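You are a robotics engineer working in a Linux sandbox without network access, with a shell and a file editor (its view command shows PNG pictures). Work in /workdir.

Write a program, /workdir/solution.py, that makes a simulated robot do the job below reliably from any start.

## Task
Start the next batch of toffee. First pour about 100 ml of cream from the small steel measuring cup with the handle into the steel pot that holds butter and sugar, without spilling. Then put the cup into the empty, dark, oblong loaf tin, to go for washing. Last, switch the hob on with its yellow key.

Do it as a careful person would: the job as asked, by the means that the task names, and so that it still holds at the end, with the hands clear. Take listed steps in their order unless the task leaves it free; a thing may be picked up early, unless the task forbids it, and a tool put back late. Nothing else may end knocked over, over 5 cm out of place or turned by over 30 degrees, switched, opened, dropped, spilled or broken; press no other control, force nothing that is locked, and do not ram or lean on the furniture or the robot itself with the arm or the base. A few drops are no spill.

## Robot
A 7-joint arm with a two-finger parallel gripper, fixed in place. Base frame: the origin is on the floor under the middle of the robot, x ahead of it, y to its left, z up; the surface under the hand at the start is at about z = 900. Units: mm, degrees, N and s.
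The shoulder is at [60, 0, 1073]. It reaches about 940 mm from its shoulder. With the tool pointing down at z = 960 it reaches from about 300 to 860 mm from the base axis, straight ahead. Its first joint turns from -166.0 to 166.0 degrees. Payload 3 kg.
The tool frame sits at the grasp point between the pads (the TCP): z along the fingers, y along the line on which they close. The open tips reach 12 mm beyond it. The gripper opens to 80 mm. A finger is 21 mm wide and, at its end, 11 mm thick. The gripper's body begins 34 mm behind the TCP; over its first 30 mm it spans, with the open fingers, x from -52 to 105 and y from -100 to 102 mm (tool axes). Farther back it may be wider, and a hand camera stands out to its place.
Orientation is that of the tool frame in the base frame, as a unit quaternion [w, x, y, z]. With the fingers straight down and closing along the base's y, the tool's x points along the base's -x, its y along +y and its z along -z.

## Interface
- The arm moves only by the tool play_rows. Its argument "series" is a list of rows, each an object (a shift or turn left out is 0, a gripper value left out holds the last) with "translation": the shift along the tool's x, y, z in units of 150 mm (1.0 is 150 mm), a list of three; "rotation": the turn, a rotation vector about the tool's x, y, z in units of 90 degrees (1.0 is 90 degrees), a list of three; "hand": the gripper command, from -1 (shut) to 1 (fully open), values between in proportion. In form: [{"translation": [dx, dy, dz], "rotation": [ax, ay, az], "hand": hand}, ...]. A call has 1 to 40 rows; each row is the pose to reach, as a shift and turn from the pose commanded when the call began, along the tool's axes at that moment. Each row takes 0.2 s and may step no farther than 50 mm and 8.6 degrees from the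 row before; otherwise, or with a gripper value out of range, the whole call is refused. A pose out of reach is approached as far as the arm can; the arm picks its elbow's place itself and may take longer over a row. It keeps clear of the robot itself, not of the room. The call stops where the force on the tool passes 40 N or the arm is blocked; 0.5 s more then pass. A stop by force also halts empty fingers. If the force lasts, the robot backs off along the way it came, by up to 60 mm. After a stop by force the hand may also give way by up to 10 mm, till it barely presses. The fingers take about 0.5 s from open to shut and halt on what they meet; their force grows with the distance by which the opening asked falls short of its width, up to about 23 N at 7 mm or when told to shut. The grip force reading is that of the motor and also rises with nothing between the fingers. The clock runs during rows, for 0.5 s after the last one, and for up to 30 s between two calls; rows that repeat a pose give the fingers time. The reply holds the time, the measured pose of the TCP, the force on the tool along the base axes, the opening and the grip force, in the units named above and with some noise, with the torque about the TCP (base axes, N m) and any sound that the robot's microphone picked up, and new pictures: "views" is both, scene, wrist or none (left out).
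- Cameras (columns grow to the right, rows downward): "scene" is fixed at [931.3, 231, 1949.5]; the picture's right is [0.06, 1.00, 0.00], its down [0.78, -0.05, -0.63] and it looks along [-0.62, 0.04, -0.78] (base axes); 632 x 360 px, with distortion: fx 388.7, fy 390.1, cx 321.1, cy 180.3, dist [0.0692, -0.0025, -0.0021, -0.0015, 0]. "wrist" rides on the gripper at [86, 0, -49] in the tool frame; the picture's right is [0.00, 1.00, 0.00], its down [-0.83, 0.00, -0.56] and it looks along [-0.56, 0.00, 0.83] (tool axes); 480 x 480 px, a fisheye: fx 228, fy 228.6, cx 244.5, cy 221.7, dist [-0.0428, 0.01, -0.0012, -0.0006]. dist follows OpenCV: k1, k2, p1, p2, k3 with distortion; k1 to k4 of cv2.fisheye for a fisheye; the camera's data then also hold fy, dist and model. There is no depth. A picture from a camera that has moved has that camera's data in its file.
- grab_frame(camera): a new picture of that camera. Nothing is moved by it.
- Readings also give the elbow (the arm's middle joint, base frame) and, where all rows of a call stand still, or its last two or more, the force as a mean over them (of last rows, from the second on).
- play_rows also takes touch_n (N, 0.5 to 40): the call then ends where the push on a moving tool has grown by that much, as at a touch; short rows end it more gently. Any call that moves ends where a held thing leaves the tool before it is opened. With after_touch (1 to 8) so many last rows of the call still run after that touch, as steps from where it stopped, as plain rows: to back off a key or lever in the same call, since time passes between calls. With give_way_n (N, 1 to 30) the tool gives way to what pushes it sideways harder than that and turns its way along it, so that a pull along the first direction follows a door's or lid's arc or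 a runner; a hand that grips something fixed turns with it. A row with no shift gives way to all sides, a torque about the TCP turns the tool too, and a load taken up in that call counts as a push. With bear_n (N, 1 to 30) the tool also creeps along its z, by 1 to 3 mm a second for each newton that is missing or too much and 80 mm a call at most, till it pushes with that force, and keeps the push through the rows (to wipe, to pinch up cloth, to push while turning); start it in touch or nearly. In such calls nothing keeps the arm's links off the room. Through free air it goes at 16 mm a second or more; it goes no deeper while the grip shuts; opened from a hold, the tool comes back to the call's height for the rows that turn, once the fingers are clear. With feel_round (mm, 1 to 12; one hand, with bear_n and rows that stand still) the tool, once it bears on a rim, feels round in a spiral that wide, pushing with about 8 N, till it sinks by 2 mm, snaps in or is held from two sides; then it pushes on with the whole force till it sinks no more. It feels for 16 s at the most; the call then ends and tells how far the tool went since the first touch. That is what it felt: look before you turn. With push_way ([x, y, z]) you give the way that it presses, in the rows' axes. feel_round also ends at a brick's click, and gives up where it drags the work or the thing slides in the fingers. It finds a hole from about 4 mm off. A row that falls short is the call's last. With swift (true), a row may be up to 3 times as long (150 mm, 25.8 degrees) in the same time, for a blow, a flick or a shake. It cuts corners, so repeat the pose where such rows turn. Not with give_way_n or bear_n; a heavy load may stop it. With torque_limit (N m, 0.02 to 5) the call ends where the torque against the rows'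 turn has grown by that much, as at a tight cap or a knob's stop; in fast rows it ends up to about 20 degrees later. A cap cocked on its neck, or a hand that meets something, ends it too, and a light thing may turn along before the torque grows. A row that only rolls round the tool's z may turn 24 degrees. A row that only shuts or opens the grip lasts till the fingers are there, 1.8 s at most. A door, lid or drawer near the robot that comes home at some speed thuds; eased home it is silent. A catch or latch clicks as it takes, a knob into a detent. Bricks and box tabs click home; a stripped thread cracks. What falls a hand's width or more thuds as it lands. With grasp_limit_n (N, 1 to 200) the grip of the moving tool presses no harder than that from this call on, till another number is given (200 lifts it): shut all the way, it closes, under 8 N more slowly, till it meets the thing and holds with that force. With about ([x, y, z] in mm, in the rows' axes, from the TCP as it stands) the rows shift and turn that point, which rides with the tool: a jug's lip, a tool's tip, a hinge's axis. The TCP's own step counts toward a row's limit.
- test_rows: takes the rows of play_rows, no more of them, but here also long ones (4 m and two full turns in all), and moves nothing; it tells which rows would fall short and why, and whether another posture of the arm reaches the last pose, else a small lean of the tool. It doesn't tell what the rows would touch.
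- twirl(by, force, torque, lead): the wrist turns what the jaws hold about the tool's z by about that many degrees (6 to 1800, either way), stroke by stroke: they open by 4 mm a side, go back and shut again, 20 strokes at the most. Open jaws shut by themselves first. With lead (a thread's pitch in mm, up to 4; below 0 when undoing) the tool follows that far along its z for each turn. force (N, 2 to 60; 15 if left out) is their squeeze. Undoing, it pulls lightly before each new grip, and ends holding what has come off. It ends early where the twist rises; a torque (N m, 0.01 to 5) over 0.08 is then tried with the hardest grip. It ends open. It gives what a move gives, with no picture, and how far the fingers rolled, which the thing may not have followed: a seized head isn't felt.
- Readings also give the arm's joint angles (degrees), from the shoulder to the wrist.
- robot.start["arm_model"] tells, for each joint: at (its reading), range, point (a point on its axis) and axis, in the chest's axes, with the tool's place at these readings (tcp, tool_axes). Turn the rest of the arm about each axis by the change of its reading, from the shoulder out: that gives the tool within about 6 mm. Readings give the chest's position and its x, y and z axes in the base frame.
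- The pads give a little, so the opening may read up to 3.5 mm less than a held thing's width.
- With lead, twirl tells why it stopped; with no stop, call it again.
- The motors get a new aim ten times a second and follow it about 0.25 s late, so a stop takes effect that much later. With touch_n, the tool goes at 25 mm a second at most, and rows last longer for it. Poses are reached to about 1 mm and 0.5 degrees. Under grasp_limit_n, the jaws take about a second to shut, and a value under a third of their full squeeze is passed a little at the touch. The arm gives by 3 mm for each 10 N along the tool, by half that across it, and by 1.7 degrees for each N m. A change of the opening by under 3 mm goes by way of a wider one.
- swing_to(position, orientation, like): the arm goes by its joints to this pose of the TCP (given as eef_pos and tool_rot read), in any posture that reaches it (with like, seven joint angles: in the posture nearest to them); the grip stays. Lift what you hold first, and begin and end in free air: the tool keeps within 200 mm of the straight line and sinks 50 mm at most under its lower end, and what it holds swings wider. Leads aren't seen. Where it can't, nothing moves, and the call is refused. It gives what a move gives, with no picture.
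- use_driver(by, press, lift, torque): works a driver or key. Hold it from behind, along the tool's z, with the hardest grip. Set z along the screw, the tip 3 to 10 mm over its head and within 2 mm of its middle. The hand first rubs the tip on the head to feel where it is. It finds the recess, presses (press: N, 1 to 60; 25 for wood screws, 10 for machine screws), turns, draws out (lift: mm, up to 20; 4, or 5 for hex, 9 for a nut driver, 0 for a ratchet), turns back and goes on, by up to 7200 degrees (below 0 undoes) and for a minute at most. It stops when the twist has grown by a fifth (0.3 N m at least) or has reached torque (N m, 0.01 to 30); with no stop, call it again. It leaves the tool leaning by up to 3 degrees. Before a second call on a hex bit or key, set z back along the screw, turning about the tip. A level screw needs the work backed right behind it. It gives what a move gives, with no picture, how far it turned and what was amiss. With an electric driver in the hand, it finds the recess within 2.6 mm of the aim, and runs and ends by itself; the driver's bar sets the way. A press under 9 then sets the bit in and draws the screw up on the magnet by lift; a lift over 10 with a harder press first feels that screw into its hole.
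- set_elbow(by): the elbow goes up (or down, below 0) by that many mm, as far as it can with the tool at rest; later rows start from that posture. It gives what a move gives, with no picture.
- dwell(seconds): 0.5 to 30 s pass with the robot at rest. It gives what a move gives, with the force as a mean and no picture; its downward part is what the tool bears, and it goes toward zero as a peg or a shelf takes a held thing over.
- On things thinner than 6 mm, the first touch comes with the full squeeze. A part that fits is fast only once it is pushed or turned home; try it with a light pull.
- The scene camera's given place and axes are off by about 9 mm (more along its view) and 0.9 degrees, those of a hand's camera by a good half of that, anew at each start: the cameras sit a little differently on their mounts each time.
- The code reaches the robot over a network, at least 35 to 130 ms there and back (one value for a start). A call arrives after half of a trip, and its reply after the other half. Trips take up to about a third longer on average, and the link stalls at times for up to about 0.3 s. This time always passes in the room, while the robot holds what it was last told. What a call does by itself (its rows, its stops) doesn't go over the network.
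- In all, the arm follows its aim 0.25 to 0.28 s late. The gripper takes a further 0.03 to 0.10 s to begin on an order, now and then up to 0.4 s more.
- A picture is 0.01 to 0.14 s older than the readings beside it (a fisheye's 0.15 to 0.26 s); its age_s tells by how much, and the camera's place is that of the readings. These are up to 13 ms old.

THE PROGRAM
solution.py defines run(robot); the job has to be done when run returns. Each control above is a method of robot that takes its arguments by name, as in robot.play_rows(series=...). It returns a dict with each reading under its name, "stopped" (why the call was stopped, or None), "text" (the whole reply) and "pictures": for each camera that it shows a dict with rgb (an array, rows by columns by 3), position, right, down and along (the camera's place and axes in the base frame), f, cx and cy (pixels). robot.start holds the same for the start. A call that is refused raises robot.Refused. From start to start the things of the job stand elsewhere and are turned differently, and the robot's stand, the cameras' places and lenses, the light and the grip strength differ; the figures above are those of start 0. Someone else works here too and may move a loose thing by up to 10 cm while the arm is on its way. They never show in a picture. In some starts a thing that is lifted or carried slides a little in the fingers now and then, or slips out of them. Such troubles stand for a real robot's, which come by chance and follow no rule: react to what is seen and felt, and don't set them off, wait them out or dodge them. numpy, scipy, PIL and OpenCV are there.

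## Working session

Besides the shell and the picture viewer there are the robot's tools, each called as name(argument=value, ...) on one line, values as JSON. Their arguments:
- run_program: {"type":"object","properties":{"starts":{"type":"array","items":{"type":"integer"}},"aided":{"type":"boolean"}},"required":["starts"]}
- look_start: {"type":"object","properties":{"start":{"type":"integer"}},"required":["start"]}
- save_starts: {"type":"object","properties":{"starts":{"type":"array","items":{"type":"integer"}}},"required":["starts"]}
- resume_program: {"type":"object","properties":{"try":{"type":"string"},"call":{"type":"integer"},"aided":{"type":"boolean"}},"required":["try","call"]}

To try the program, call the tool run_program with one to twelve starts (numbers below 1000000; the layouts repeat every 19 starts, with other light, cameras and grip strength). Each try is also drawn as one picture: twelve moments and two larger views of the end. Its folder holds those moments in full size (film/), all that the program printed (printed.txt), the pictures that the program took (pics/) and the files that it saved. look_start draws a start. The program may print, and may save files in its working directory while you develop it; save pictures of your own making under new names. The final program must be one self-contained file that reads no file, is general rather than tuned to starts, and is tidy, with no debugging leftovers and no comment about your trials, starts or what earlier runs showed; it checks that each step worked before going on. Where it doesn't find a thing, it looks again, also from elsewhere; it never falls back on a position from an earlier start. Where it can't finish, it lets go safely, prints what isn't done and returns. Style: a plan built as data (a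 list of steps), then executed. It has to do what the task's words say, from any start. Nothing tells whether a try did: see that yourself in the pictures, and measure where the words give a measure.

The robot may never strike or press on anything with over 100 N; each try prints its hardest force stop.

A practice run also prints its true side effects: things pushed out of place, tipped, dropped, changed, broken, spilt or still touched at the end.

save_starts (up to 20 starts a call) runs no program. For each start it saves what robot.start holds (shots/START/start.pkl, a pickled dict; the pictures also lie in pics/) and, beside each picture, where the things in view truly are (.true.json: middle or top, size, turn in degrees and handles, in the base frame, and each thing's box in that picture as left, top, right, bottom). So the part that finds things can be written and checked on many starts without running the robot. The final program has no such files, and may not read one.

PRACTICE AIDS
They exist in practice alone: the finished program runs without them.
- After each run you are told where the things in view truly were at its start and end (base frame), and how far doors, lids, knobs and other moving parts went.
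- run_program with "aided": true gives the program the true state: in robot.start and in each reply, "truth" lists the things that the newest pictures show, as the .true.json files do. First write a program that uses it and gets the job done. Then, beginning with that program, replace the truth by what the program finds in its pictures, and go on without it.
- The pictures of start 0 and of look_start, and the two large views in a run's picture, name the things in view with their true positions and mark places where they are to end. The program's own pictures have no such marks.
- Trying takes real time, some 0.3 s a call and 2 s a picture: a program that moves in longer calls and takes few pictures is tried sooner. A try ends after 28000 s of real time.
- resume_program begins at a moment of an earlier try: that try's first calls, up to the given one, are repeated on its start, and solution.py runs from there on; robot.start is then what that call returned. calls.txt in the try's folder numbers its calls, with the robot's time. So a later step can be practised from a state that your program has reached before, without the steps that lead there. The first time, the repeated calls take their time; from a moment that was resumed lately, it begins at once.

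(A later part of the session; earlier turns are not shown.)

View /workdir/runs/005_start1/film.png

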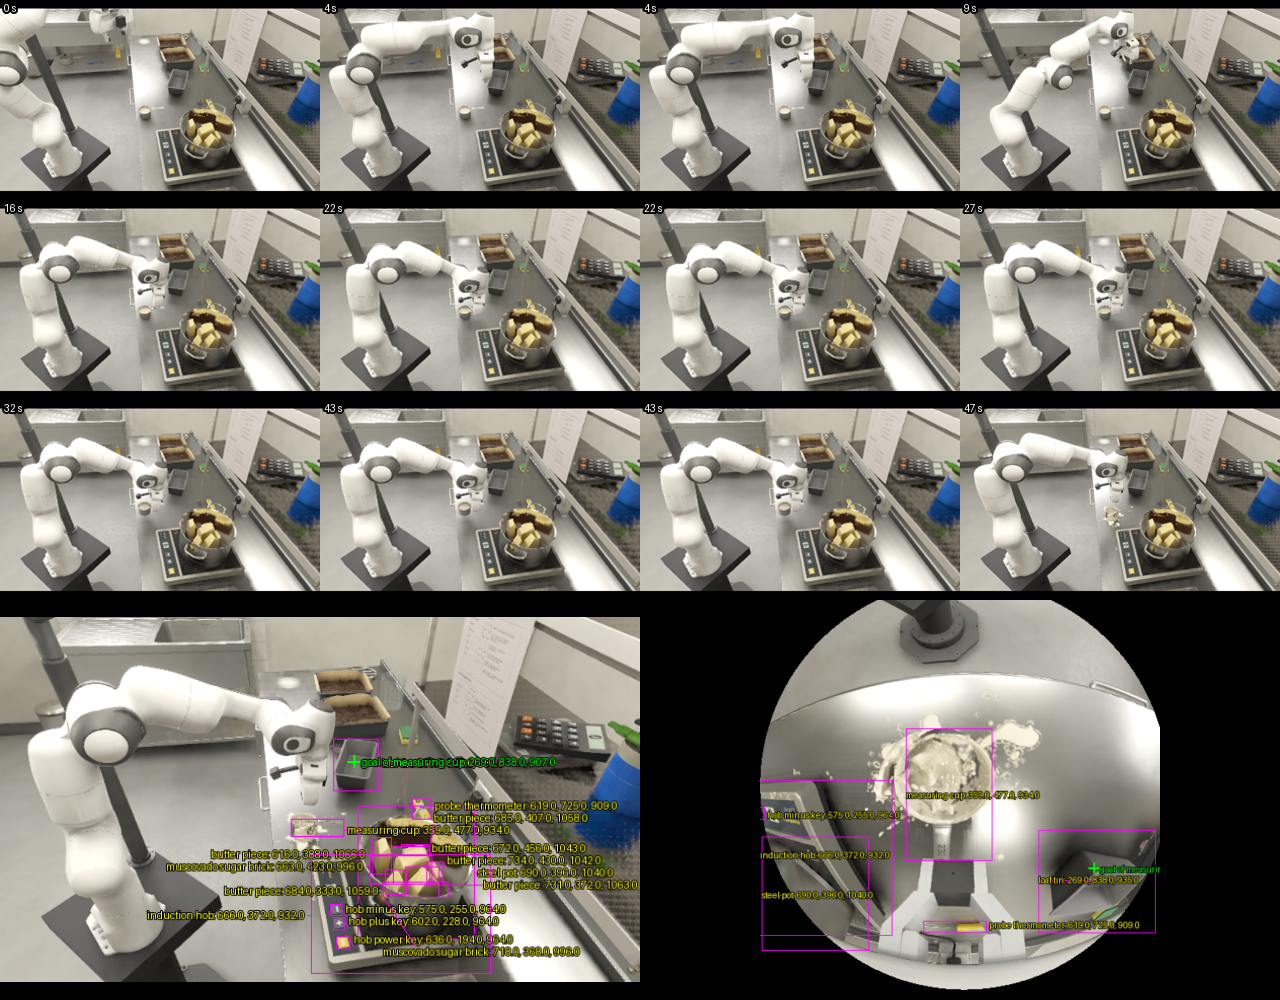

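```bash
cd /workdir; ls; ls runs dev src; cat src/p0_head.py; cat src/p1_motion.py
```

```text
dev
pics
runs
shots
solution.py
src
start0
dev:
aid1.py
base.py
cal0.npy
cam.py
data.py
e1.py
e2.py
e3.py
mont.py
showlog.py

runs:
002_start0
003_start0
004_start0
004_start1
004_start3
004_start4
005_start1

src:
p0_head.py
p1_motion.py
"""Pours about 100 ml of cream into the pot, puts the cup into the loaf tin and switches the hob on.

Units are mm, degrees, N and s. Poses are 4 x 4 matrices in the base frame.
"""
import itertools

import cv2
import numpy as np
from scipy.optimize import least_squares
from scipy.spatial.transform import Rotation, Slerp

X, Y, Z = np.eye(3)

# Shapes of the things.
BENCH_Z = 900.0
CUP_RADIUS, CUP_HEIGHT, HANDLE_END = 39.3, 52.0, 126.0
TIN_OUTER, TIN_INNER, TIN_TAPER, TIN_HEIGHT = (125.0, 65.0), (118.0, 57.5), 9.5, 70.0
HOB_Z = 964.5
KEY = (0.0, -104.6, 0.5)                # in the hob's frame, whose origin is the middle of the row of keys
POT_RADIUS, POT_Z = 122.0, 1116.0

# Motion.
ROW_TIME, MAX_ROWS, RAMP_ROWS = 0.2, 40, 3
FREE, LADEN, FINE = (200.0, 40.0), (110.0, 28.0), (40.0, 10.0)      # mm/s and degrees/s
LEAST_CLEARANCE, GOOD_CLEARANCE = 3.0, 40.0
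STRAIGHT_ELBOW = 38.0


# ---------------------------------------------------------------- poses (4 x 4 matrices)

def shift(x=0.0, y=0.0, z=0.0):
    T = np.eye(4)
    T[:3, 3] = x, y, z
    return T


def turn(axis, degrees):
    T = np.eye(4)
    T[:3, :3] = Rotation.from_rotvec(np.asarray(axis, float) * np.radians(degrees)).as_matrix()
    return T


def flat(x, y, z, yaw):
    """A level frame at a point, turned about the vertical."""
    return shift(x, y, z) @ turn(Z, yaw)


def apply(T, points):
    return np.asarray(points, float) @ T[:3, :3].T + T[:3, 3]


def heading(vector):
    return np.degrees(np.arctan2(vector[1], vector[0]))


def wrap(degrees, period=360.0):
    return (degrees + period / 2) % period - period / 2


def gap(A, B):
    """Distance and angle between two poses."""
    cosine = (np.trace(A[:3, :3].T @ B[:3, :3]) - 1) / 2
    return np.linalg.norm(A[:3, 3] - B[:3, 3]), np.degrees(np.arccos(np.clip(cosine, -1, 1)))


def tilt_of(T):
    return np.degrees(np.arccos(np.clip(T[2, 2], -1, 1)))


def leg_times(poses, speed):
    return np.array([max(np.divide(gap(a, b), speed).max(), 1e-6) for a, b in zip(poses, poses[1:])])


def along(poses, shares, speed=(4.0, 1.0)):
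    """Poses at the given shares (0 to 1) of the time it takes to run through a chain of poses."""
    knots = np.r_[0, np.cumsum(leg_times(poses, speed))]
    times = np.clip(shares, 0, 1) * knots[-1]
    poses = np.asarray(poses)
    result = np.tile(np.eye(4), (len(times), 1, 1))
    result[:, :3, :3] = Slerp(knots, Rotation.from_matrix(poses[:, :3, :3]))(times).as_matrix()
    for k in range(3):
        result[:, k, 3] = np.interp(times, knots, poses[:, k, 3])
    return result


DOWN = turn(Y, 180)     # fingers down, hand camera towards -x


# ---------------------------------------------------------------- the robot's body and the room

def hand_spheres(opening):
    """Fingers, gripper body, cameras and flange as spheres (x, y, z, radius) in the tool frame."""
    spheres = [(x, y, -46, 12) for x in (-20, 0, 20) for y in range(-90, 91, 15)]
    spheres += [(0, y, z, 32) for y in range(-72, 73, 24) for z in (-70, -95)]
    spheres += [(-38, y, z, 15) for y in (-10, 10) for z in (-52, -78)]
    spheres += [(88, 0, -55, 21), (60, 0, -78, 13), (40, 0, -95, 13)]
    spheres += [(0, 0, -130, 47), (-14, -62, -128, 27), (14, -62, -128, 27), (0, 0, -197, 50), (0, 0, -242, 50)]
    for side in (-1, 1):
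        for x in (-5, 5):
            spheres += [(x, side * (opening / 2 + out), z, r) for out, z, r in ((5, 6, 6), (9, -8, 7), (19, -24, 8))]
    return np.array(spheres, float)


def cup_spheres():
    """The cup's outline as points (x, y, z, radius) in its own frame: rim's middle, x along the handle."""
    angles = np.radians(np.arange(0, 360, 22.5))
    rings = [(CUP_RADIUS * np.cos(a), CUP_RADIUS * np.sin(a), z, 0) for a in angles for z in (0, -CUP_HEIGHT)]
    return np.array(rings + [(x, 0, -2, 9) for x in (70, 95, HANDLE_END - 9)])


def carried(T, spheres):
    return np.c_[apply(T, spheres[:, :3]), spheres[:, 3]]


class Kinematics:
    """The arm's joints, for many postures at once."""

    def __init__(self, start):
        model = start["arm_model"]
        chest = np.eye(4)
        chest[:3, :3], chest[:3, 3] = np.transpose(start["chest axes"]), start["chest position"]
        self.at = np.array(model["at"])
        self.low, self.high = np.transpose(model["range"])
        self.points = apply(chest, model["point"])
        self.axes = np.array(model["axis"]) @ chest[:3, :3].T
        self.axes /= np.linalg.norm(self.axes, axis=1, keepdims=True)
        self.cross = np.array([np.cross(np.eye(3), axis) for axis in self.axes])
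        self.tool = shift(*model["tcp"])
        self.tool[:3, :3] = Rotation.from_matrix(np.transpose(model["tool_axes"])).as_matrix()
        self.tool = chest @ self.tool
        self.shoulder = self.points[0]

    def forward(self, q):
        """Tool poses, and a point on each joint's axis with that axis."""
        T = np.tile(np.eye(4), (len(q), 1, 1))
        points, axes = np.empty((2, len(q), 7, 3))
        for j, angle in enumerate(np.radians(q - self.at).T[:, :, None, None]):
            points[:, j] = T[:, :3, :3] @ self.points[j] + T[:, :3, 3]
            axes[:, j] = T[:, :3, :3] @ self.axes[j]
            R = np.eye(3) + np.sin(angle) * self.cross[j] + (1 - np.cos(angle)) * (self.cross[j] @ self.cross[j])
            T[:, :3, 3] = points[:, j]
            T[:, :3, :3] = T[:, :3, :3] @ R
            T[:, :3, 3] -= T[:, :3, :3] @ self.points[j]
        return T @ self.tool, points, axes

    def solve(self, q, targets, rounds=4):
        """The postures that reach the targets with the least joint motion, and how far they miss."""
        low = np.maximum(self.low, [-999, -999, -999, STRAIGHT_ELBOW, -999, -999, -999])
        for step in range(rounds + 1):
            T, points, axes = self.forward(q)
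            twist = Rotation.from_matrix(targets[:, :3, :3] @ T[:, :3, :3].transpose(0, 2, 1)).as_rotvec()
            error = np.c_[targets[:, :3, 3] - T[:, :3, 3], 200 * twist]
            if step == rounds:
                return q, np.linalg.norm(error, axis=1)
            J = np.concatenate([np.cross(axes, T[:, None, :3, 3] - points), 200 * axes], 2)
            for _ in range(2):
                change = (J @ np.linalg.solve(J.transpose(0, 2, 1) @ J + 30 * np.eye(6), error[..., None]))[..., 0]
                J = J * ~(((q <= low) & (change < 0)) | ((q >= self.high) & (change > 0)))[..., None]
            change = np.degrees(change)
            q = np.clip(q + change / np.maximum(1, abs(change).max(1, keepdims=True) / 15), low, self.high)

    def follow(self, q, paths):
        """Postures and misses along paths (path, step, 4, 4) that all begin at the posture q."""
        postures, misses = [], []
        q = np.tile(q, (len(paths), 1))
        for targets in paths.transpose(1, 0, 2, 3):
            q, miss = self.solve(q, targets)
            postures.append(q)
            misses.append(miss)
        return np.stack(postures, 1), np.stack(misses, 1)

    def spheres(self, q, hand):
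        """Middles and radii of the spheres that cover the arm and what is given for the hand."""
        T, points, axes = self.forward(q)
        forearm = np.array([(260, 0, 58), (215, 0, 58), (170, 45, 50), (120, 80, 38), (70, 90, 38), (0, 72, 55),
                            (0, -8, 52)], float)
        middles = [points[:, None, 5] - forearm[:, :1] * axes[:, None, 4] + forearm[:, 1:2] * axes[:, None, 5],
                   points[:, None, 3] + np.array([[-55], [55]]) * axes[:, None, 3],
                   hand[:, :3] @ T[:, :3, :3].transpose(0, 2, 1) + T[:, None, :3, 3]]
        return np.concatenate(middles, 1), np.r_[forearm[:, 2], 62, 62, hand[:, 3]]

    def in_reach(self, T):
        """Whether the wrist can lie within the stretched arm's length for a tool pose."""
        towards = self.shoulder - apply(T, (0, 0, -207))
        axial = towards @ T[:3, 2]
        return np.hypot(np.linalg.norm(towards - axial * T[:3, 2]) - 88, axial) < 711


def corner_distance(a, b):
    """Signed distance to the region where both signed distances, at right angles, are negative."""
    return np.hypot(np.maximum(a, 0), np.maximum(b, 0)) + np.minimum(np.maximum(a, b), 0)


def block(frame, xs, ys, zs, rounding=0.0):
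    """Distance function of an upright block in a level frame; rounding takes off its upright edges."""
    back = np.linalg.inv(frame)
    middle, half = np.mean([xs, ys, zs], 1), np.ptp([xs, ys, zs], axis=1) / 2

    def distance(points):
        p = abs(apply(back, points) - middle) - half
        return corner_distance(corner_distance(p[..., 0] + rounding, p[..., 1] + rounding) - rounding, p[..., 2])
    return distance


def column(frame, x, y, radius, zs):
    return block(frame, (x - radius, x + radius), (y - radius, y + radius), zs, radius)


def tin_walls(tin):
    """Distance function of the loaf tin's tapering walls."""
    back = np.linalg.inv(tin)

    def distance(points):
        p = apply(back, points)
        x, y, taper = abs(p[..., 0]), abs(p[..., 1]), np.clip(-p[..., 2] / TIN_HEIGHT, 0, 1) * TIN_TAPER
        outside = corner_distance(x - TIN_OUTER[0], y - TIN_OUTER[1])
        inside = np.minimum(TIN_INNER[0] - x, TIN_INNER[1] - y) - taper
        return corner_distance(np.maximum(outside, inside), p[..., 2])
    return distance


def furniture(hob):
    """What stands fixed round the hob, in the hob's frame: x to the back of the bench, y to its left."""
    level = hob @ shift(z=-hob[2, 3])
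    return [block(level, (-135, 600), (-2000, 2000), (0, BENCH_Z)),             # bench
            block(level, (-38, 332), (-148, 148), (0, HOB_Z)),                  # hob
            column(level, 301, 388, 13, (0, 1700)),                             # post of the shelves
            block(level, (280, 700), (-2000, 408), (1280, 2000)),               # shelves
            block(level, (-25, 260), (-430, -210), (0, 980)),                   # scale
            block(level, (125, 400), (825, 1400), (0, 1000))]                   # filled tins


def clearance(obstacles, middles, radii):
    return (np.min([distance(middles) for distance in obstacles], 0) - radii).min(-1)


# ---------------------------------------------------------------- moving

class Trouble(Exception):
    """A step did not work."""


class Dropped(Trouble):
    """What the fingers held has left them."""


class Arm:
    """Runs chains of tool poses on the robot and finds ways that keep clear of obstacles."""

    def __init__(self, robot):
        self.robot = robot
        self.kinematics = Kinematics(robot.start)
        self.reading = robot.start
        self.aim = self.pose

    @property
    def pose(self):
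        w, x, y, z = self.reading["tool_rot"]
        T = shift(*self.reading["eef_pos"])
        T[:3, :3] = Rotation.from_quat([x, y, z, w]).as_matrix()
        return T

    @property
    def joints(self):
        return np.array(self.reading["joint angles"])

    @property
    def opening(self):
        return self.reading["opening"]

    def play(self, poses, opening=None, **options):
        """One call, a row for each pose. Returns why it was stopped, or None."""
        rows = []
        for step in np.linalg.inv(self.aim) @ np.asarray(poses):
            rows.append({"translation": (step[:3, 3] / 150).tolist(),
                         "rotation": (Rotation.from_matrix(step[:3, :3]).as_rotvec(degrees=True) / 90).tolist()})
            if opening is not None:
                rows[-1]["hand"] = opening / 40 - 1
        self.reading = self.robot.play_rows(series=rows, **options)
        stopped = self.reading["stopped"]
        distance, angle = gap(poses[-1], self.pose)
        if not stopped and (distance > 12 or angle > 4):
            stopped = "the arm fell short"
        self.aim = self.pose if stopped else poses[-1]
        if stopped and "left the tool" in stopped:
            raise Dropped("the cup slipped out of the fingers")
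        return stopped

    def glide(self, poses, speed, **options):
        """Runs through poses with a soft start and stop. Returns why it was stopped, or None."""
        chain = [self.aim, *poses]
        count = int(np.ceil(leg_times(chain, speed).sum() / ROW_TIME)) + RAMP_ROWS
        calls = int(np.ceil(count / (MAX_ROWS - RAMP_ROWS - 1)))
        count = int(np.ceil((count - RAMP_ROWS) / calls)) + RAMP_ROWS
        pace = np.minimum(np.minimum(np.arange(1, count + 1), np.arange(count, 0, -1)), RAMP_ROWS + 1)
        for call in range(calls):
            rows = along(chain, (call + np.cumsum(pace) / pace.sum()) / calls, speed)
            stopped = self.play([*rows, rows[-1]], **options)
            if stopped:
                return stopped
        return None

    def move(self, poses, speed, **options):
        stopped = self.glide(poses, speed, **options)
        if stopped:
            raise Trouble(stopped)

    def grip(self, opening):
        self.play([self.aim] * 4, opening)

    def rest(self, seconds):
        """Stands still and returns the mean weight that the tool bears."""
        self.reading = self.robot.dwell(seconds=seconds)
        return -self.reading["mean force"][2]

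    def routes(self, goal):
        """Ways to a goal, each as legs: up, across (turning either way round, straight or bowed inwards), down."""
        start = self.aim
        (x0, y0, z0), (x1, y1, z1) = start[:3, 3], goal[:3, 3]
        x, y, z, w = Rotation.from_matrix(goal[:3, :3] @ start[:3, :3].T).as_quat()
        yaw = wrap(2 * np.degrees(np.arctan2(z, w)))
        inwards = self.kinematics.shoulder[:2] - [(x0 + x1) / 2, (y0 + y1) / 2]
        top = max(z0, z1)
        heights = {(z0, z1), (top, top), (z0, z0) if z0 > z1 else (z0, top), (max(top, 1200), max(top, 1200))}
        for swing in [yaw] + [yaw - np.sign(yaw) * 360] * bool(abs(yaw) > 25):
            halfway = along([turn(Z, swing / 2) @ start, turn(Z, -swing / 2) @ goal], [0.5])[0]
            for h0, h1 in heights:
                for bow in (0, 0.25):
                    middle = halfway.copy()
                    middle[:3, 3] = *(np.array([x0 + x1, y0 + y1]) / 2 + bow * inwards), max(h0, h1)
                    if not bow:
                        middle[2, 3] = (h0 + h1) / 2
                    yield [[shift(z=h0 - z0) @ start], [middle, shift(z=h1 - z1) @ goal], [goal]]

    def choose(self, options, obstacles, hand, way_only=()):
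        """Of options (cost, poses), the best one that the arm can get to and run through.

        Returns its index and the legs to its first pose. The obstacles in way_only count on the way there alone.
        """
        trials, paths = [], []
        for index, (cost, poses) in enumerate(options):
            work = along([poses[0], *poses], np.linspace(0, 1, 12)[1:])
            for legs in self.routes(poses[0]):
                chain = [self.aim] + [pose for leg in legs for pose in leg]
                trials.append((cost + leg_times(chain, (100, 30)).sum(), index, legs))
                paths.append(np.concatenate([along(chain, np.linspace(0, 1, 40)), work]))
        if not trials:
            raise Trouble("it is out of reach")
        q, miss = self.kinematics.follow(self.joints, np.array(paths))
        slack = np.minimum(q - self.kinematics.low, self.kinematics.high - q).min(2)
        strain = (3 * np.clip(1 - slack / 12, 0, 1).mean(1) + 6 * np.clip(1 - slack[:, 39:] / 12, 0, 1).max(1)
                  + abs(q[:, 39:, 2]).max(1) / 20 + np.clip(abs(np.diff(q, axis=1)).max((1, 2)) - 15, 0, None) / 2)
        costs = np.array([trial[0] for trial in trials]) + strain
        best = (np.inf, None)
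        for k in np.argsort(costs):
            if costs[k] < best[0] and miss[k].max() < 2.5:
                middles, radii = self.kinematics.spheres(q[k], hand)
                free = clearance(obstacles, middles, radii)
                if way_only:
                    free[:40] = np.minimum(free[:40], clearance(way_only, middles[:40], radii))
                if free[1:].min() > min(LEAST_CLEARANCE, free[0] - 1):
                    tight = np.clip(1 - free / GOOD_CLEARANCE, 0, None) ** 2
                    best = min(best, (costs[k] + 3 * tight[1:39].sum() + 25 * tight[39:].max(), k))
                    if best[1] == k:
                        self.forecast = q[k], free
        if best[1] is None:
            raise Trouble("the arm finds no clear way")
        return trials[best[1]][1:]

    def travel(self, options, obstacles, hand, speed, way_only=()):
        """Goes to the first pose of the best option and returns that option's index."""
        index, legs = self.choose(options, obstacles, hand, way_only)
        for leg in legs:
            if max(gap(self.aim, leg[-1])) > 0.2:
                self.move(leg, speed)
        return index
```

```bash
cd /workdir; cat dev/aid1.py; cat dev/cam.py dev/data.py dev/showlog.py dev/mont.py
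```

```text
import pickle, time
class Spy:
    def __init__(s,robot): s.r=robot; s.start=robot.start; s.Refused=robot.Refused; s.log=[]; s.truth={}; s.tag='start'; s.note(robot.start,'start',{})
    def note(s,rep,name,kw):
        for t in rep.get('truth',[]) or []:
            o=s.truth.get(t['name'])
            if o and t['name'] in ('loaf tin','steel pot','measuring cup') and s.tag not in ('held',) and not getattr(s,'holding',0) and np.linalg.norm(np.subtract(o['centre'],t['centre']))>12: print('  MOVED',t['name'],o['centre'],t['centre'],o['yaw'],t['yaw'],'at',s.tag,rep.get('t'),rep.get('eef_pos'))
            s.truth[t['name']]=t
        s.log.append(dict({k:v for k,v in rep.items() if k not in('text','truth')},call=name,kw=kw,tag=s.tag,truth={k:v for k,v in s.truth.items() if k in ('loaf tin','steel pot','measuring cup','hob power key')}))
        return rep
    def __getattr__(s,name):
        return lambda **kw: s.note(getattr(s.r,name)(**kw),name,kw)
    def cup(s):
        c=s.truth['measuring cup']; return flat(*c['centre'][:2],952,c['yaw'])@shift(-43.5)
    def tin(s):
        c=s.truth['loaf tin']; return flat(*c['centre'][:2],970,c['yaw'])
    def pot(s):
        c=s.truth['steel pot']; return flat(*c['centre'][:2],1116,c['yaw'])
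    def hob(s):
        c=s.truth['hob power key']; return flat(*c['centre'][:2],HOB_Z,s.yaw0+128)@shift(0,104.6)
def grasp(pitch):
    a=np.radians(pitch)
    return shift(38.4+10.5*np.cos(a)+max(12*np.sin(a),-4*np.sin(a)),0,-4)@DOWN@turn(Y,pitch)
def run(robot):
    spy=Spy(robot); spy.yaw0=spy.truth['steel pot']['yaw']
    try: job(spy)
    except Trouble as e: print('TROUBLE',spy.tag,e)
    pickle.dump(spy.log,open('log.pkl','wb'))
def job(spy):
    arm=Arm(spy); hob=spy.hob()
    def room():
        pot=spy.pot()@shift(z=-POT_Z)
        return furniture(hob)+[column(pot,0,0,POT_RADIUS+1,(0,POT_Z)),block(pot,(-186,186),(-48,48),(1098,1118),25),tin_walls(spy.tin())]
    def go(tag,opts,hand,speed=FREE,**kw):
        spy.tag=tag; t=time.process_time()
        i=arm.travel(opts,room(),hand,speed,**kw)
        q,free=arm.forecast
        print(tag,i,'dq',(arm.joints-q[39]).round().tolist(),'q',arm.joints.round().tolist(),'free',free[:40].min().round(),free[39:].min().round(),'cpu',round(time.process_time()-t,1))
        return i
    def snap(tag,both=False):
        spy.tag=tag; arm.play([arm.aim],views='both' if both else 'wrist')
    def view(target,dists,yaws,y0):
        o=[]
        for (back,h) in dists:
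            for yaw in yaws:
                o.append((abs(yaw)/30+dists.index((back,h))*2,[flat(target[0],target[1],target[2]+h,y0+yaw)@shift(-back)@DOWN]))
        return o
    H=hand_spheres(80); by=heading(hob[:3,0])
    az=lambda T:heading(T[:3,3]-arm.kinematics.shoulder)
    go('survey',view(apply(hob,(60,250,0)),[(40,280),(100,260)],[0,30,-30],by),H); snap('survey',1)
    go('tinlook',view(spy.tin()[:3,3],[(60,200),(130,200),(200,180)],[0,30,-30],az(spy.tin())),H); snap('tinlook',1)
    go('cuplook',view(spy.cup()[:3,3],[(30,170),(90,170)],[0,30,-30,60,-60],az(spy.cup())),H); snap('cuplook')
    for attempt in range(4):
        cup=spy.cup(); ps=[10,5,0,18,-5,-10]
        i=go('hover',[(c,[shift(z=60)@cup@shift(10)@grasp(p),cup@shift(10)@grasp(p),cup@grasp(p)]) for p,c in zip(ps,[0,1,3,2,8,14])],hand_spheres(40))
        G=grasp(ps[i]); arm.grip(40); snap('hover')
        if gap(cup,spy.cup())[0]>5: continue
        arm.move([cup@shift(10)@G],FINE); snap('down'); arm.grip(26)
        arm.move([cup@shift(-2.5)@G],(12,5)); arm.grip(0); snap('shut'); print('pitch',ps[i],'grip',arm.opening,arm.reading['gripper_force'])
        spy.holding=1
        try:
            spy.tag='lift'; arm.move([shift(z=30)@arm.aim],FINE); snap('lifted'); c=spy.truth['measuring cup']; print('lifted',c['tilt'],c['foot_top_z'],arm.opening)
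            print('w',arm.rest(10))
            break
        except Dropped as e:
            print('DROPPED',arm.pose[2,3],arm.reading['t'],spy.truth['measuring cup']); arm.grip(40); arm.move([shift(z=40)@arm.aim],FINE); snap('lost'); spy.holding=0
    inhand=np.linalg.inv(G); load=np.r_[hand_spheres(18),carried(inhand,cup_spheres())]
    pot=spy.pot()
    def pour(yaw,side,back,th):
        lipdir=turn(Z,180+side)[:3,0]
        C=turn(Z,yaw)@turn(np.cross(Z,lipdir),th)@shift(*(-CUP_RADIUS*lipdir))
        T=C@G; s=carried(T,load)
        p=pot[:3,3]-15*(turn(Z,yaw)[:3,:3]@lipdir)-back*hob[:3,0]
        return shift(p[0],p[1],POT_Z+16-(s[:,2]-s[:,3]).min())@T
    sides=SIDES
    cand=[(yaw+by,side,back) for yaw in range(0,360,30) for side in sides for back in (5,30)]
    cand=[c for c in cand if all(arm.kinematics.in_reach(pour(*c,t)) for t in (0,70))]
    i=go('topot',[(c[2]/15,[pour(*c,t) for t in range(0,91,15)]) for c in cand],load,LADEN); P=cand[i]; print('pour',P[0]-by,P[1:])
    snap('p0',1); c=spy.truth['measuring cup']; print('at pot',c['tilt'],c['foot_top_z']); print('w0',arm.rest(30)); th=0
    for t in ANGLES:
        spy.tag='pouring'
        arm.move([pour(*P,x) for x in np.linspace(th,t,5)[1:]],(60,6)); th=t
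        w=[arm.rest(3),arm.rest(20)]; snap(f'p{t}'); print('pour',t,spy.truth['measuring cup']['tilt'],w,arm.opening)
        if BACK:
            arm.move([pour(*P,x) for x in np.linspace(th,0,5)[1:]],(80,20)); th=0; print('   back',arm.rest(20)); snap(f'b{t}')
    arm.move([pour(*P,x) for x in np.linspace(th,0,5)[1:]],(80,20)); print('w1',arm.rest(30)); snap('poured',1)
    tin=spy.tin(); walls=[tin_walls(tin)]; out=turn(Z,az(tin))[:3,0]; C=cup_spheres(); hs=hand_spheres(34); cand=[]
    for end,skew,x,lean,drop in itertools.product((0,180),(0,-8,8),(-10,-30,-50),(0,6,12,18,24,30,36),(0,5,10,16,24)):
        cupT=tin@turn(Z,end)@shift(x)@turn(Z,skew); cupT[:3,:3]=turn(np.cross(out,Z),lean)[:3,:3]@cupT[:3,:3]
        cupT[:3,3]+=out*np.sin(np.radians(lean))*-20
        s=carried(cupT,C); cupT[2,3]+=BENCH_Z+2+drop-s[:,2].min(); T=cupT@G
        if not arm.kinematics.in_reach(T): continue
        s=carried(cupT,C); a=clearance(walls,s[:,:3],s[:,3]); s=carried(T,hs); b=clearance(walls+furniture(hob),s[:,:3],s[:,3])
        if min(a,b)>3: cand.append((lean/4+drop/2+max(0,9-a)+max(0,9-b),end,skew,x,lean,drop,a.round(),b.round(),T))
    cand=[c for e in (0,180) for c in sorted([c for c in cand if c[1]==e],key=lambda c:c[0])[:6]]
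    go('tinside',[(abs(y)/40+k,[flat(*tin[:2,3],1160,az(tin)+y)@shift(-b,s*260)@turn(Z,180)@shift(-47,0,4)@G]) for y in (0,40,-40) for s in (1,-1) for k,b in enumerate((120,220))],load,LADEN); snap('tinside',1)
    i=go('totin',[(c[0],[shift(z=100)@c[-1],shift(z=8)@c[-1]]) for c in cand],load,LADEN); print('tin',cand[i][:-1]); snap('overtin',1)
    print('lower',arm.glide([cand[i][-1]],FINE,touch_n=5)); snap('intin'); print('w',arm.rest(3),spy.truth['measuring cup'])
    arm.grip(32); arm.move([shift(z=100)@arm.aim],FINE); snap('left'); arm.grip(80)
    go('check',view(spy.tin()[:3,3],[(60,200),(130,200),(200,180)],[0,30,-30,60,-60,90,-90],az(spy.tin())),H); snap('check',1); spy.holding=0
    key=apply(hob,KEY); arm.grip(0)
    cand=[flat(*key,by+a)@turn(Y,-l)@turn(Z,y)@DOWN for a in (0,-30) for l in (20,30) for y in (0,-45,45,180)]
    tip=np.array([(x,y,12) for x in (-9,9) for y in (-9,9)],float)
    def seat(T):
        p=apply(T,tip); w=np.exp(-(p[:,2]-p[:,2].min())/1.5); c=w@p/w.sum(); return shift(key[0]-c[0],key[1]-c[1],key[2]-p[:,2].min())@T
    cand=[seat(T) for T in cand]
    i=go('tokey',[(k%4,[shift(z=60)@T,shift(z=25)@T]) for k,T in enumerate(cand)],hand_spheres(0)); snap('overkey')
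    arm.move([shift(z=8)@cand[i]],FINE)
    print('press',arm.glide([shift(z=-5)@cand[i]],(5,5),touch_n=6),arm.pose[2,3]-cand[i][2,3],arm.reading['ft_force'],spy.truth['hob power key']['now'],[(k,v) for k,v in arm.reading.items() if 'sound' in k or 'hear' in k])
    arm.move([shift(z=60)@cand[i]],FINE); snap('pressed')
import numpy as np, cv2
from scipy.spatial.transform import Rotation as Rot
class Cam:
    def __init__(s,pic,dp=np.zeros(3),dr=np.zeros(3)):
        s.rgb=pic['rgb']; s.R0=np.array([pic['right'],pic['down'],pic['along']],float).T
        s.p=np.array(pic['position'],float)+s.R0@dp; s.R=s.R0@Rot.from_rotvec(dr,degrees=True).as_matrix()
        s.f=np.array([pic['f'],pic['fy']]); s.c=np.array([pic['cx'],pic['cy']]); s.k=np.array(pic['dist']); s.fish=pic['model']=='fisheye'
    def project(s,P):
        Q=(np.asarray(P,float)-s.p)@s.R; k=s.k
        if s.fish:
            r=np.hypot(Q[...,0],Q[...,1])+1e-9; t=np.arctan2(r,Q[...,2]); t2=t*t
            td=t*(1+t2*(k[0]+t2*(k[1]+t2*(k[2]+t2*k[3]))))
            return Q[...,:2]*(td/r)[...,None]*s.f+s.c
        x=Q[...,0]/Q[...,2];y=Q[...,1]/Q[...,2];r2=x*x+y*y;g=1+r2*(k[0]+r2*(k[1]+r2*k[4]))
        return np.stack([x*g+2*k[2]*x*y+k[3]*(r2+2*x*x),y*g+k[2]*(r2+2*y*y)+2*k[3]*x*y],-1)*s.f+s.c
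    def rays(s,uv):
        m=(np.asarray(uv,float)-s.c)/s.f; k=s.k
        if s.fish:
            td=np.linalg.norm(m,axis=-1)+1e-12; t=td.copy()
            for _ in range(8):
                t2=t*t; t=td/(1+t2*(k[0]+t2*(k[1]+t2*(k[2]+t2*k[3]))))
            d=np.concatenate([m*(np.sin(t)/td)[...,None],np.cos(t)[...,None]],-1)
        else:
            u=cv2.undistortPoints(m.reshape(-1,1,2),np.eye(3),k).reshape(m.shape); d=np.concatenate([u,np.ones(u.shape[:-1]+(1,))],-1); d/=np.linalg.norm(d,axis=-1,keepdims=True)
        return d@s.R.T
    def onz(s,uv,z):
        d=s.rays(uv); return s.p+d*((z-s.p[2])/d[...,2])[...,None]
    def top(s,c,z,half,res,yaw=0):
        a=np.radians(yaw); ex=np.array([np.cos(a),np.sin(a),0]); ey=np.array([np.sin(a),-np.cos(a),0])
        hx,hy=(half,half) if np.isscalar(half) else half
        X,Y=np.meshgrid(np.arange(-hx,hx+1e-6,res),np.arange(-hy,hy+1e-6,res))
        P=np.array([c[0],c[1],z])+X[...,None]*ex+Y[...,None]*ey
        uv=s.project(P).astype(np.float32)
        return cv2.remap(s.rgb,uv[...,0],uv[...,1],cv2.INTER_CUBIC)
def grid(im,res,step=10):
    im=im.copy(); h,w=im.shape[:2]
    for i in range(-60,61):
        for j in range(-60,61):
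            x=int(round((w-1)/2+i*step/res)); y=int(round((h-1)/2+j*step/res))
            if 0<=x<w and 0<=y<h: cv2.circle(im,(x,y),2 if (i%5==0 and j%5==0) else 1,(255,0,0) if (i==0 or j==0) else (0,0,255),-1)
    return im
import pickle,json,numpy as np
def shot(s):
    d=pickle.load(open(f'/workdir/shots/{s}/start.pkl','rb')); seen={}
    for c in ['scene','wrist']:
        for t in json.load(open(f'/workdir/shots/{s}/pics/000_{c}.true.json'))['things']: seen[t['name']]=t
    return d,seen
def bench(seen):
    pot=seen['steel pot']; a=np.radians(pot['yaw']+128)
    Q=np.array([[np.cos(a),-np.sin(a),0],[np.sin(a),np.cos(a),0],[0,0,1]]); o=np.array(pot['centre'][:2]+[0])
    return Q,o
import pickle,sys,numpy as np
L=pickle.load(open(sys.argv[1]+'/log.pkl','rb')); a=int(sys.argv[2]); b=int(sys.argv[3]) if len(sys.argv)>3 else len(L)
for i,l in list(enumerate(L))[a:b]:
    c=l.get('truth',{}).get('measuring cup',{})
    print(i,l['tag'],l['call'],len(l['kw'].get('series',[])),l.get('t'),l.get('eef_pos'),l.get('opening'),l.get('gripper_force'),l.get('mean force'),(l['stopped'] or '')[:60],[(k,v) for k,v in l.items() if 'sound' in k or 'hear' in k],c.get('centre'),c.get('yaw'),c.get('tilt'),c.get('foot_top_z'))
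import sys,glob
from PIL import Image, ImageDraw
def mont(files,out,cols=3,scale=1.0,crop=None):
    ims=[Image.open(f).convert('RGB') if isinstance(f,str) else Image.fromarray(f) for f in files]
    if crop: ims=[i.crop(crop) for i in ims]
    ims=[i.resize((int(i.width*scale),int(i.height*scale)),Image.LANCZOS) for i in ims]
    w=max(i.width for i in ims);h=max(i.height for i in ims)
    W=Image.new('RGB',(w*cols,h*((len(ims)+cols-1)//cols)))
    for k,i in enumerate(ims):
        W.paste(i,((k%cols)*w,(k//cols)*h))
        ImageDraw.Draw(W).text(((k%cols)*w+3,(k//cols)*h+3),files[k][-28:] if isinstance(files[k],str) else str(k),fill=(255,0,0))
    W.save(out)
if __name__=='__main__':
    mont(sys.argv[4:],sys.argv[1],int(sys.argv[2]),float(sys.argv[3]))
```

View /workdir/start0/pics/000_scene.png

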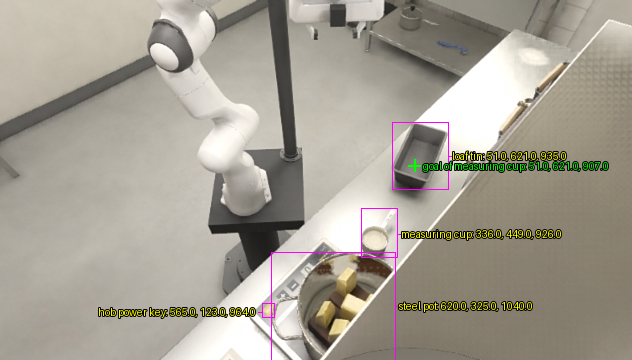

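```bash
cd /workdir; ls runs/005_start1 runs/005_start1/pics; cat runs/005_start1/printed.txt; python3 dev/showlog.py runs/005_start1 0 | cut -c1-260; cat runs/004_start3/printed.txt
```

```text
runs/005_start1:
calls.txt
film
film.png
log.pkl
pics
printed.txt
solution.py

runs/005_start1/pics:
000_scene.json
000_scene.png
000_wrist.json
000_wrist.png
002_scene.json
002_scene.png
002_wrist.json
002_wrist.png
004_scene.json
004_scene.png
004_wrist.json
004_wrist.png
006_wrist.json
006_wrist.png
010_wrist.json
010_wrist.png
013_wrist.json
013_wrist.png
018_wrist.json
018_wrist.png
020_wrist.json
020_wrist.png
survey 0 dq [-2.0, 0.0, 2.0, -0.0, -0.0, 0.0, 0.0] q [58.0, 3.0, -4.0, 90.0, 0.0, 88.0, 8.0] free 176.0 176.0 cpu 0.4
tinlook 3 dq [0.0, -1.0, -1.0, 1.0, 1.0, -0.0, 0.0] q [74.0, 42.0, 5.0, 42.0, -3.0, 96.0, 1.0] free 142.0 143.0 cpu 0.9
cuplook 0 dq [1.0, -0.0, -1.0, 0.0, -0.0, -0.0, 0.0] q [66.0, -17.0, -1.0, 129.0, -0.0, 68.0, 0.0] free 143.0 203.0 cpu 0.7
hover 0 dq [-1.0, -0.0, 1.0, 0.0, -0.0, -0.0, 0.0] q [63.0, 9.0, -1.0, 115.0, 4.0, 66.0, 17.0] free 95.0 35.0 cpu 0.4
pitch 10 grip 17.3 22.0
lifted 0 [929.0, 982.0] 17.3
w 1.9
TROUBLE topot the cup slipped out of the fingers
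0 start start 0 0.0 [234.5, 336.9, 1439.7] 80.0 0.0 None  [] [302.0, 477.0, 926.0] 43.0 0 [900.0, 952.0]
1 survey play_rows 12 3.4 [399.2, 460.3, 1243.9] 80.0 0.1 None  [] [302.0, 477.0, 926.0] 43.0 0 [900.0, 952.0]
2 survey play_rows 1 4.2 [399.1, 460.1, 1244.4] 80.0 0.1 [-0.23, 0.05, -0.02]  [] [302.0, 477.0, 926.0] 43.0 0 [900.0, 952.0]
3 tinlook play_rows 12 8.2 [236.6, 711.2, 1169.9] 80.0 0.0 None  [] [302.0, 477.0, 926.0] 43.0 0 [900.0, 952.0]
4 tinlook play_rows 1 9.0 [236.9, 711.1, 1170.0] 80.0 0.1 [-0.1, -0.04, -0.14]  [] [302.0, 477.0, 926.0] 43.0 0 [900.0, 952.0]
5 cuplook play_rows 12 12.9 [256.3, 419.5, 1121.7] 80.0 0.1 None  [] [302.0, 477.0, 926.0] 43.0 0 [900.0, 952.0]
6 cuplook play_rows 1 13.8 [256.4, 419.5, 1121.8] 80.0 0.1 [-0.21, -0.17, -0.19]  [] [302.0, 477.0, 926.0] 43.0 0 [900.0, 952.0]
7 hover play_rows 8 16.4 [314.0, 488.7, 1007.3] 80.0 0.2 None  [] [302.0, 477.0, 926.0] 43.0 0 [900.0, 952.0]
8 hover play_rows 4 18.0 [314.1, 488.7, 1007.2] 40.3 0.2 [-0.22, -0.15, -0.06]  [] [302.0, 477.0, 926.0] 43.0 0 [900.0, 952.0]
9 hover play_rows 1 18.8 [314.1, 488.7, 1007.2] 40.3 0.0 [0.09, 0.0, -0.37]  [] [302.0, 477.0, 926.0] 43.0 0 [900.0, 952.0]
10 hover play_rows 12 21.8 [314.7, 487.9, 948.1] 40.3 0.0 None  [] [302.0, 477.0, 926.0] 43.0 0 [900.0, 952.0]
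11 down play_rows 1 22.6 [314.8, 487.9, 948.1] 40.3 0.0 [0.1, 0.32, -0.24]  [] [302.0, 477.0, 926.0] 43.0 0 [900.0, 952.0]
12 down play_rows 4 24.3 [314.7, 487.9, 948.1] 26.1 0.1 [-0.3, -0.04, 0.19]  [] [302.0, 477.0, 926.0] 43.0 0 [900.0, 952.0]
13 down play_rows 10 26.9 [305.5, 481.4, 947.8] 26.1 0.0 None  [] [301.0, 476.0, 926.0] 43.0 0 [900.0, 952.0]
14 down play_rows 4 28.5 [306.1, 480.5, 947.8] 17.3 21.9 [-0.28, 0.3, 0.04]  [] [301.0, 476.0, 926.0] 43.0 0 [900.0, 952.0]
15 shut play_rows 1 29.3 [306.1, 480.5, 947.8] 17.3 22.0 [-0.2, 0.56, 0.14]  [] [301.0, 476.0, 926.0] 43.0 0 [900.0, 952.0]
16 lift play_rows 8 31.6 [305.7, 480.8, 977.5] 17.3 22.9 None  [] [300.0, 476.0, 956.0] 43.0 0 [929.0, 982.0]
17 lifted play_rows 1 32.4 [305.6, 480.8, 977.3] 17.3 22.3 [0.08, 0.12, -2.18]  [] [300.0, 476.0, 956.0] 43.0 0 [929.0, 982.0]
18 lifted dwell 0 43.0 [305.6, 480.8, 977.3] 17.3 22.6 [-0.03, -0.06, -1.9]  [] [300.0, 476.0, 956.0] 43.0 0 [929.0, 982.0]
19 topot play_rows 15 46.6 [305.0, 479.8, 1048.0] 0.1 17.2 None stopped in row 7: the held thing left the tool; the commande [] [355.0, 481.0, 931.0] 41.0 10 [891.0, 970.0]
above err [-0.1  0.3 -0.4] [-0.01 -0.25 -0.1 ] open 31.9 0.1 F [0.32, 0.66, -0.32] cup [610.0, 183.0, 926.0] 96.0 tilt 0 [900.0, 952.0]
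above err [ 0.7  0.5 -0.5] [-0.03 -0.25  0.06] open 31.9 0.1 F [-0.12, -0.07, -0.55] cup [610.0, 183.0, 926.0] 96.0 tilt 0 [900.0, 952.0]
W empty 25.7 [0.01, -0.02, 0.01] 31.9 0.2
down err [ 0.9 -0.  -0.3] [-0.03 -0.25  0.06] open 31.9 0.0 F [0.01, -0.22, -0.43] cup [610.0, 183.0, 926.0] 96.0 tilt 0 [900.0, 952.0]
narrow err [ 0.9 -0.  -0.3] [-0.03 -0.25  0.06] open 23.6 0.2 F [-0.19, 0.16, 0.15] cup [610.0, 183.0, 926.0] 96.0 tilt 0 [900.0, 952.0]
snug err [-0.   0.8  0.3] [-0.03 -0.25  0.06] open 23.6 0.1 F [0.32, 0.02, -0.05] cup [611.0, 181.0, 926.0] 96.0 tilt 0 [900.0, 952.0]
shut err [-0.3 -0.3  0.1] [ 0.05 -0.17 -0.01] open 17.7 20.1 F [-0.17, 0.45, 0.06] cup [610.0, 179.0, 926.0] 96.0 tilt 0 [900.0, 952.0]
RESYNC stopped in row 7: the held thing left the tool; the commanded pose is now the measured one [-0.16584962 -0.11917337 -0.4       ]
STOPPED stopped in row 7: the held thing left the tool; the commanded pose is now the measured one
lift err [0. 0. 0.] [0. 0. 0.] open 0.0 15.4 F [0.06, 0.1, 0.2] cup [610.0, 180.0, 926.0] 96.0 tilt 0 [900.0, 952.0]
W full 55.9 [-0.02, 0.01, 0.03] 0.0 15.7
lift err [0.2 0.1 0.4] [-0.03 -0.25  0.06] open 0.0 15.2 F [0.03, -0.01, -0.03] cup [610.0, 180.0, 926.0] 96.0 tilt 0 [900.0, 952.0]
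RESYNC None [ -1.46584962  -3.91917337 -11.7       ]
RESYNC stopped in row 2: the force on the tool passed its limit at 40 N (the readings are from after the stop); the commanded pose is now the measured one [ 0.43415038 -0.71917337 -2.9       ]
STOPPED stopped in row 2: the force on the tool passed its limit at 40 N (the readings are from after the stop); the commanded pose is now the measured one
left err [0.1 0.3 0.1] [-0.12 -0.01  0.05] open 32.7 0.0 F [-0.1, -0.22, 0.63] cup [619.0, 157.0, 926.0] 112.0 tilt 0 [900.0, 952.0]
B above err [0.5 0.3 0.4] [ 0.2  -0.16 -0.16] open 80.0 0.0 F [0.07, 0.08, -0.16] cup [619.0, 157.0, 926.0] 112.0 tilt 0 [900.0, 952.0]
B down err [ 0.4  0.6 -0.1] [ 0.2  -0.16 -0.16] open 80.0 0.1 F [0.37, -0.12, 0.14] cup [619.0, 157.0, 926.0] 112.0 tilt 0 [900.0, 952.0]
B shut err [0.4 0.6 0. ] [ 0.2  -0.16 -0.16] open 78.6 20.7 F [0.0, 0.19, 0.11] cup [618.0, 157.0, 926.0] 112.0 tilt 0 [900.0, 952.0]
B lift err [0.2 0.4 0.3] [ 0.2  -0.16 -0.16] open 78.6 19.8 F [-0.02, 0.0, -1.36] cup [618.0, 157.0, 946.0] 112.0 tilt 0 [920.0, 972.0]
W full 92.6 [0.01, -0.02, -1.88] 78.6 19.9
B left err [ 0.1  0.3 -0.1] [ 0.2  -0.16 -0.16] open 80.1 0.0 F [-0.07, -0.39, 0.51] cup [618.0, 156.0, 926.0] 112.0 tilt 0 [900.0, 952.0]
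W empty 119.6 [0.02, 0.0, 0.06] 80.1 0.0
```

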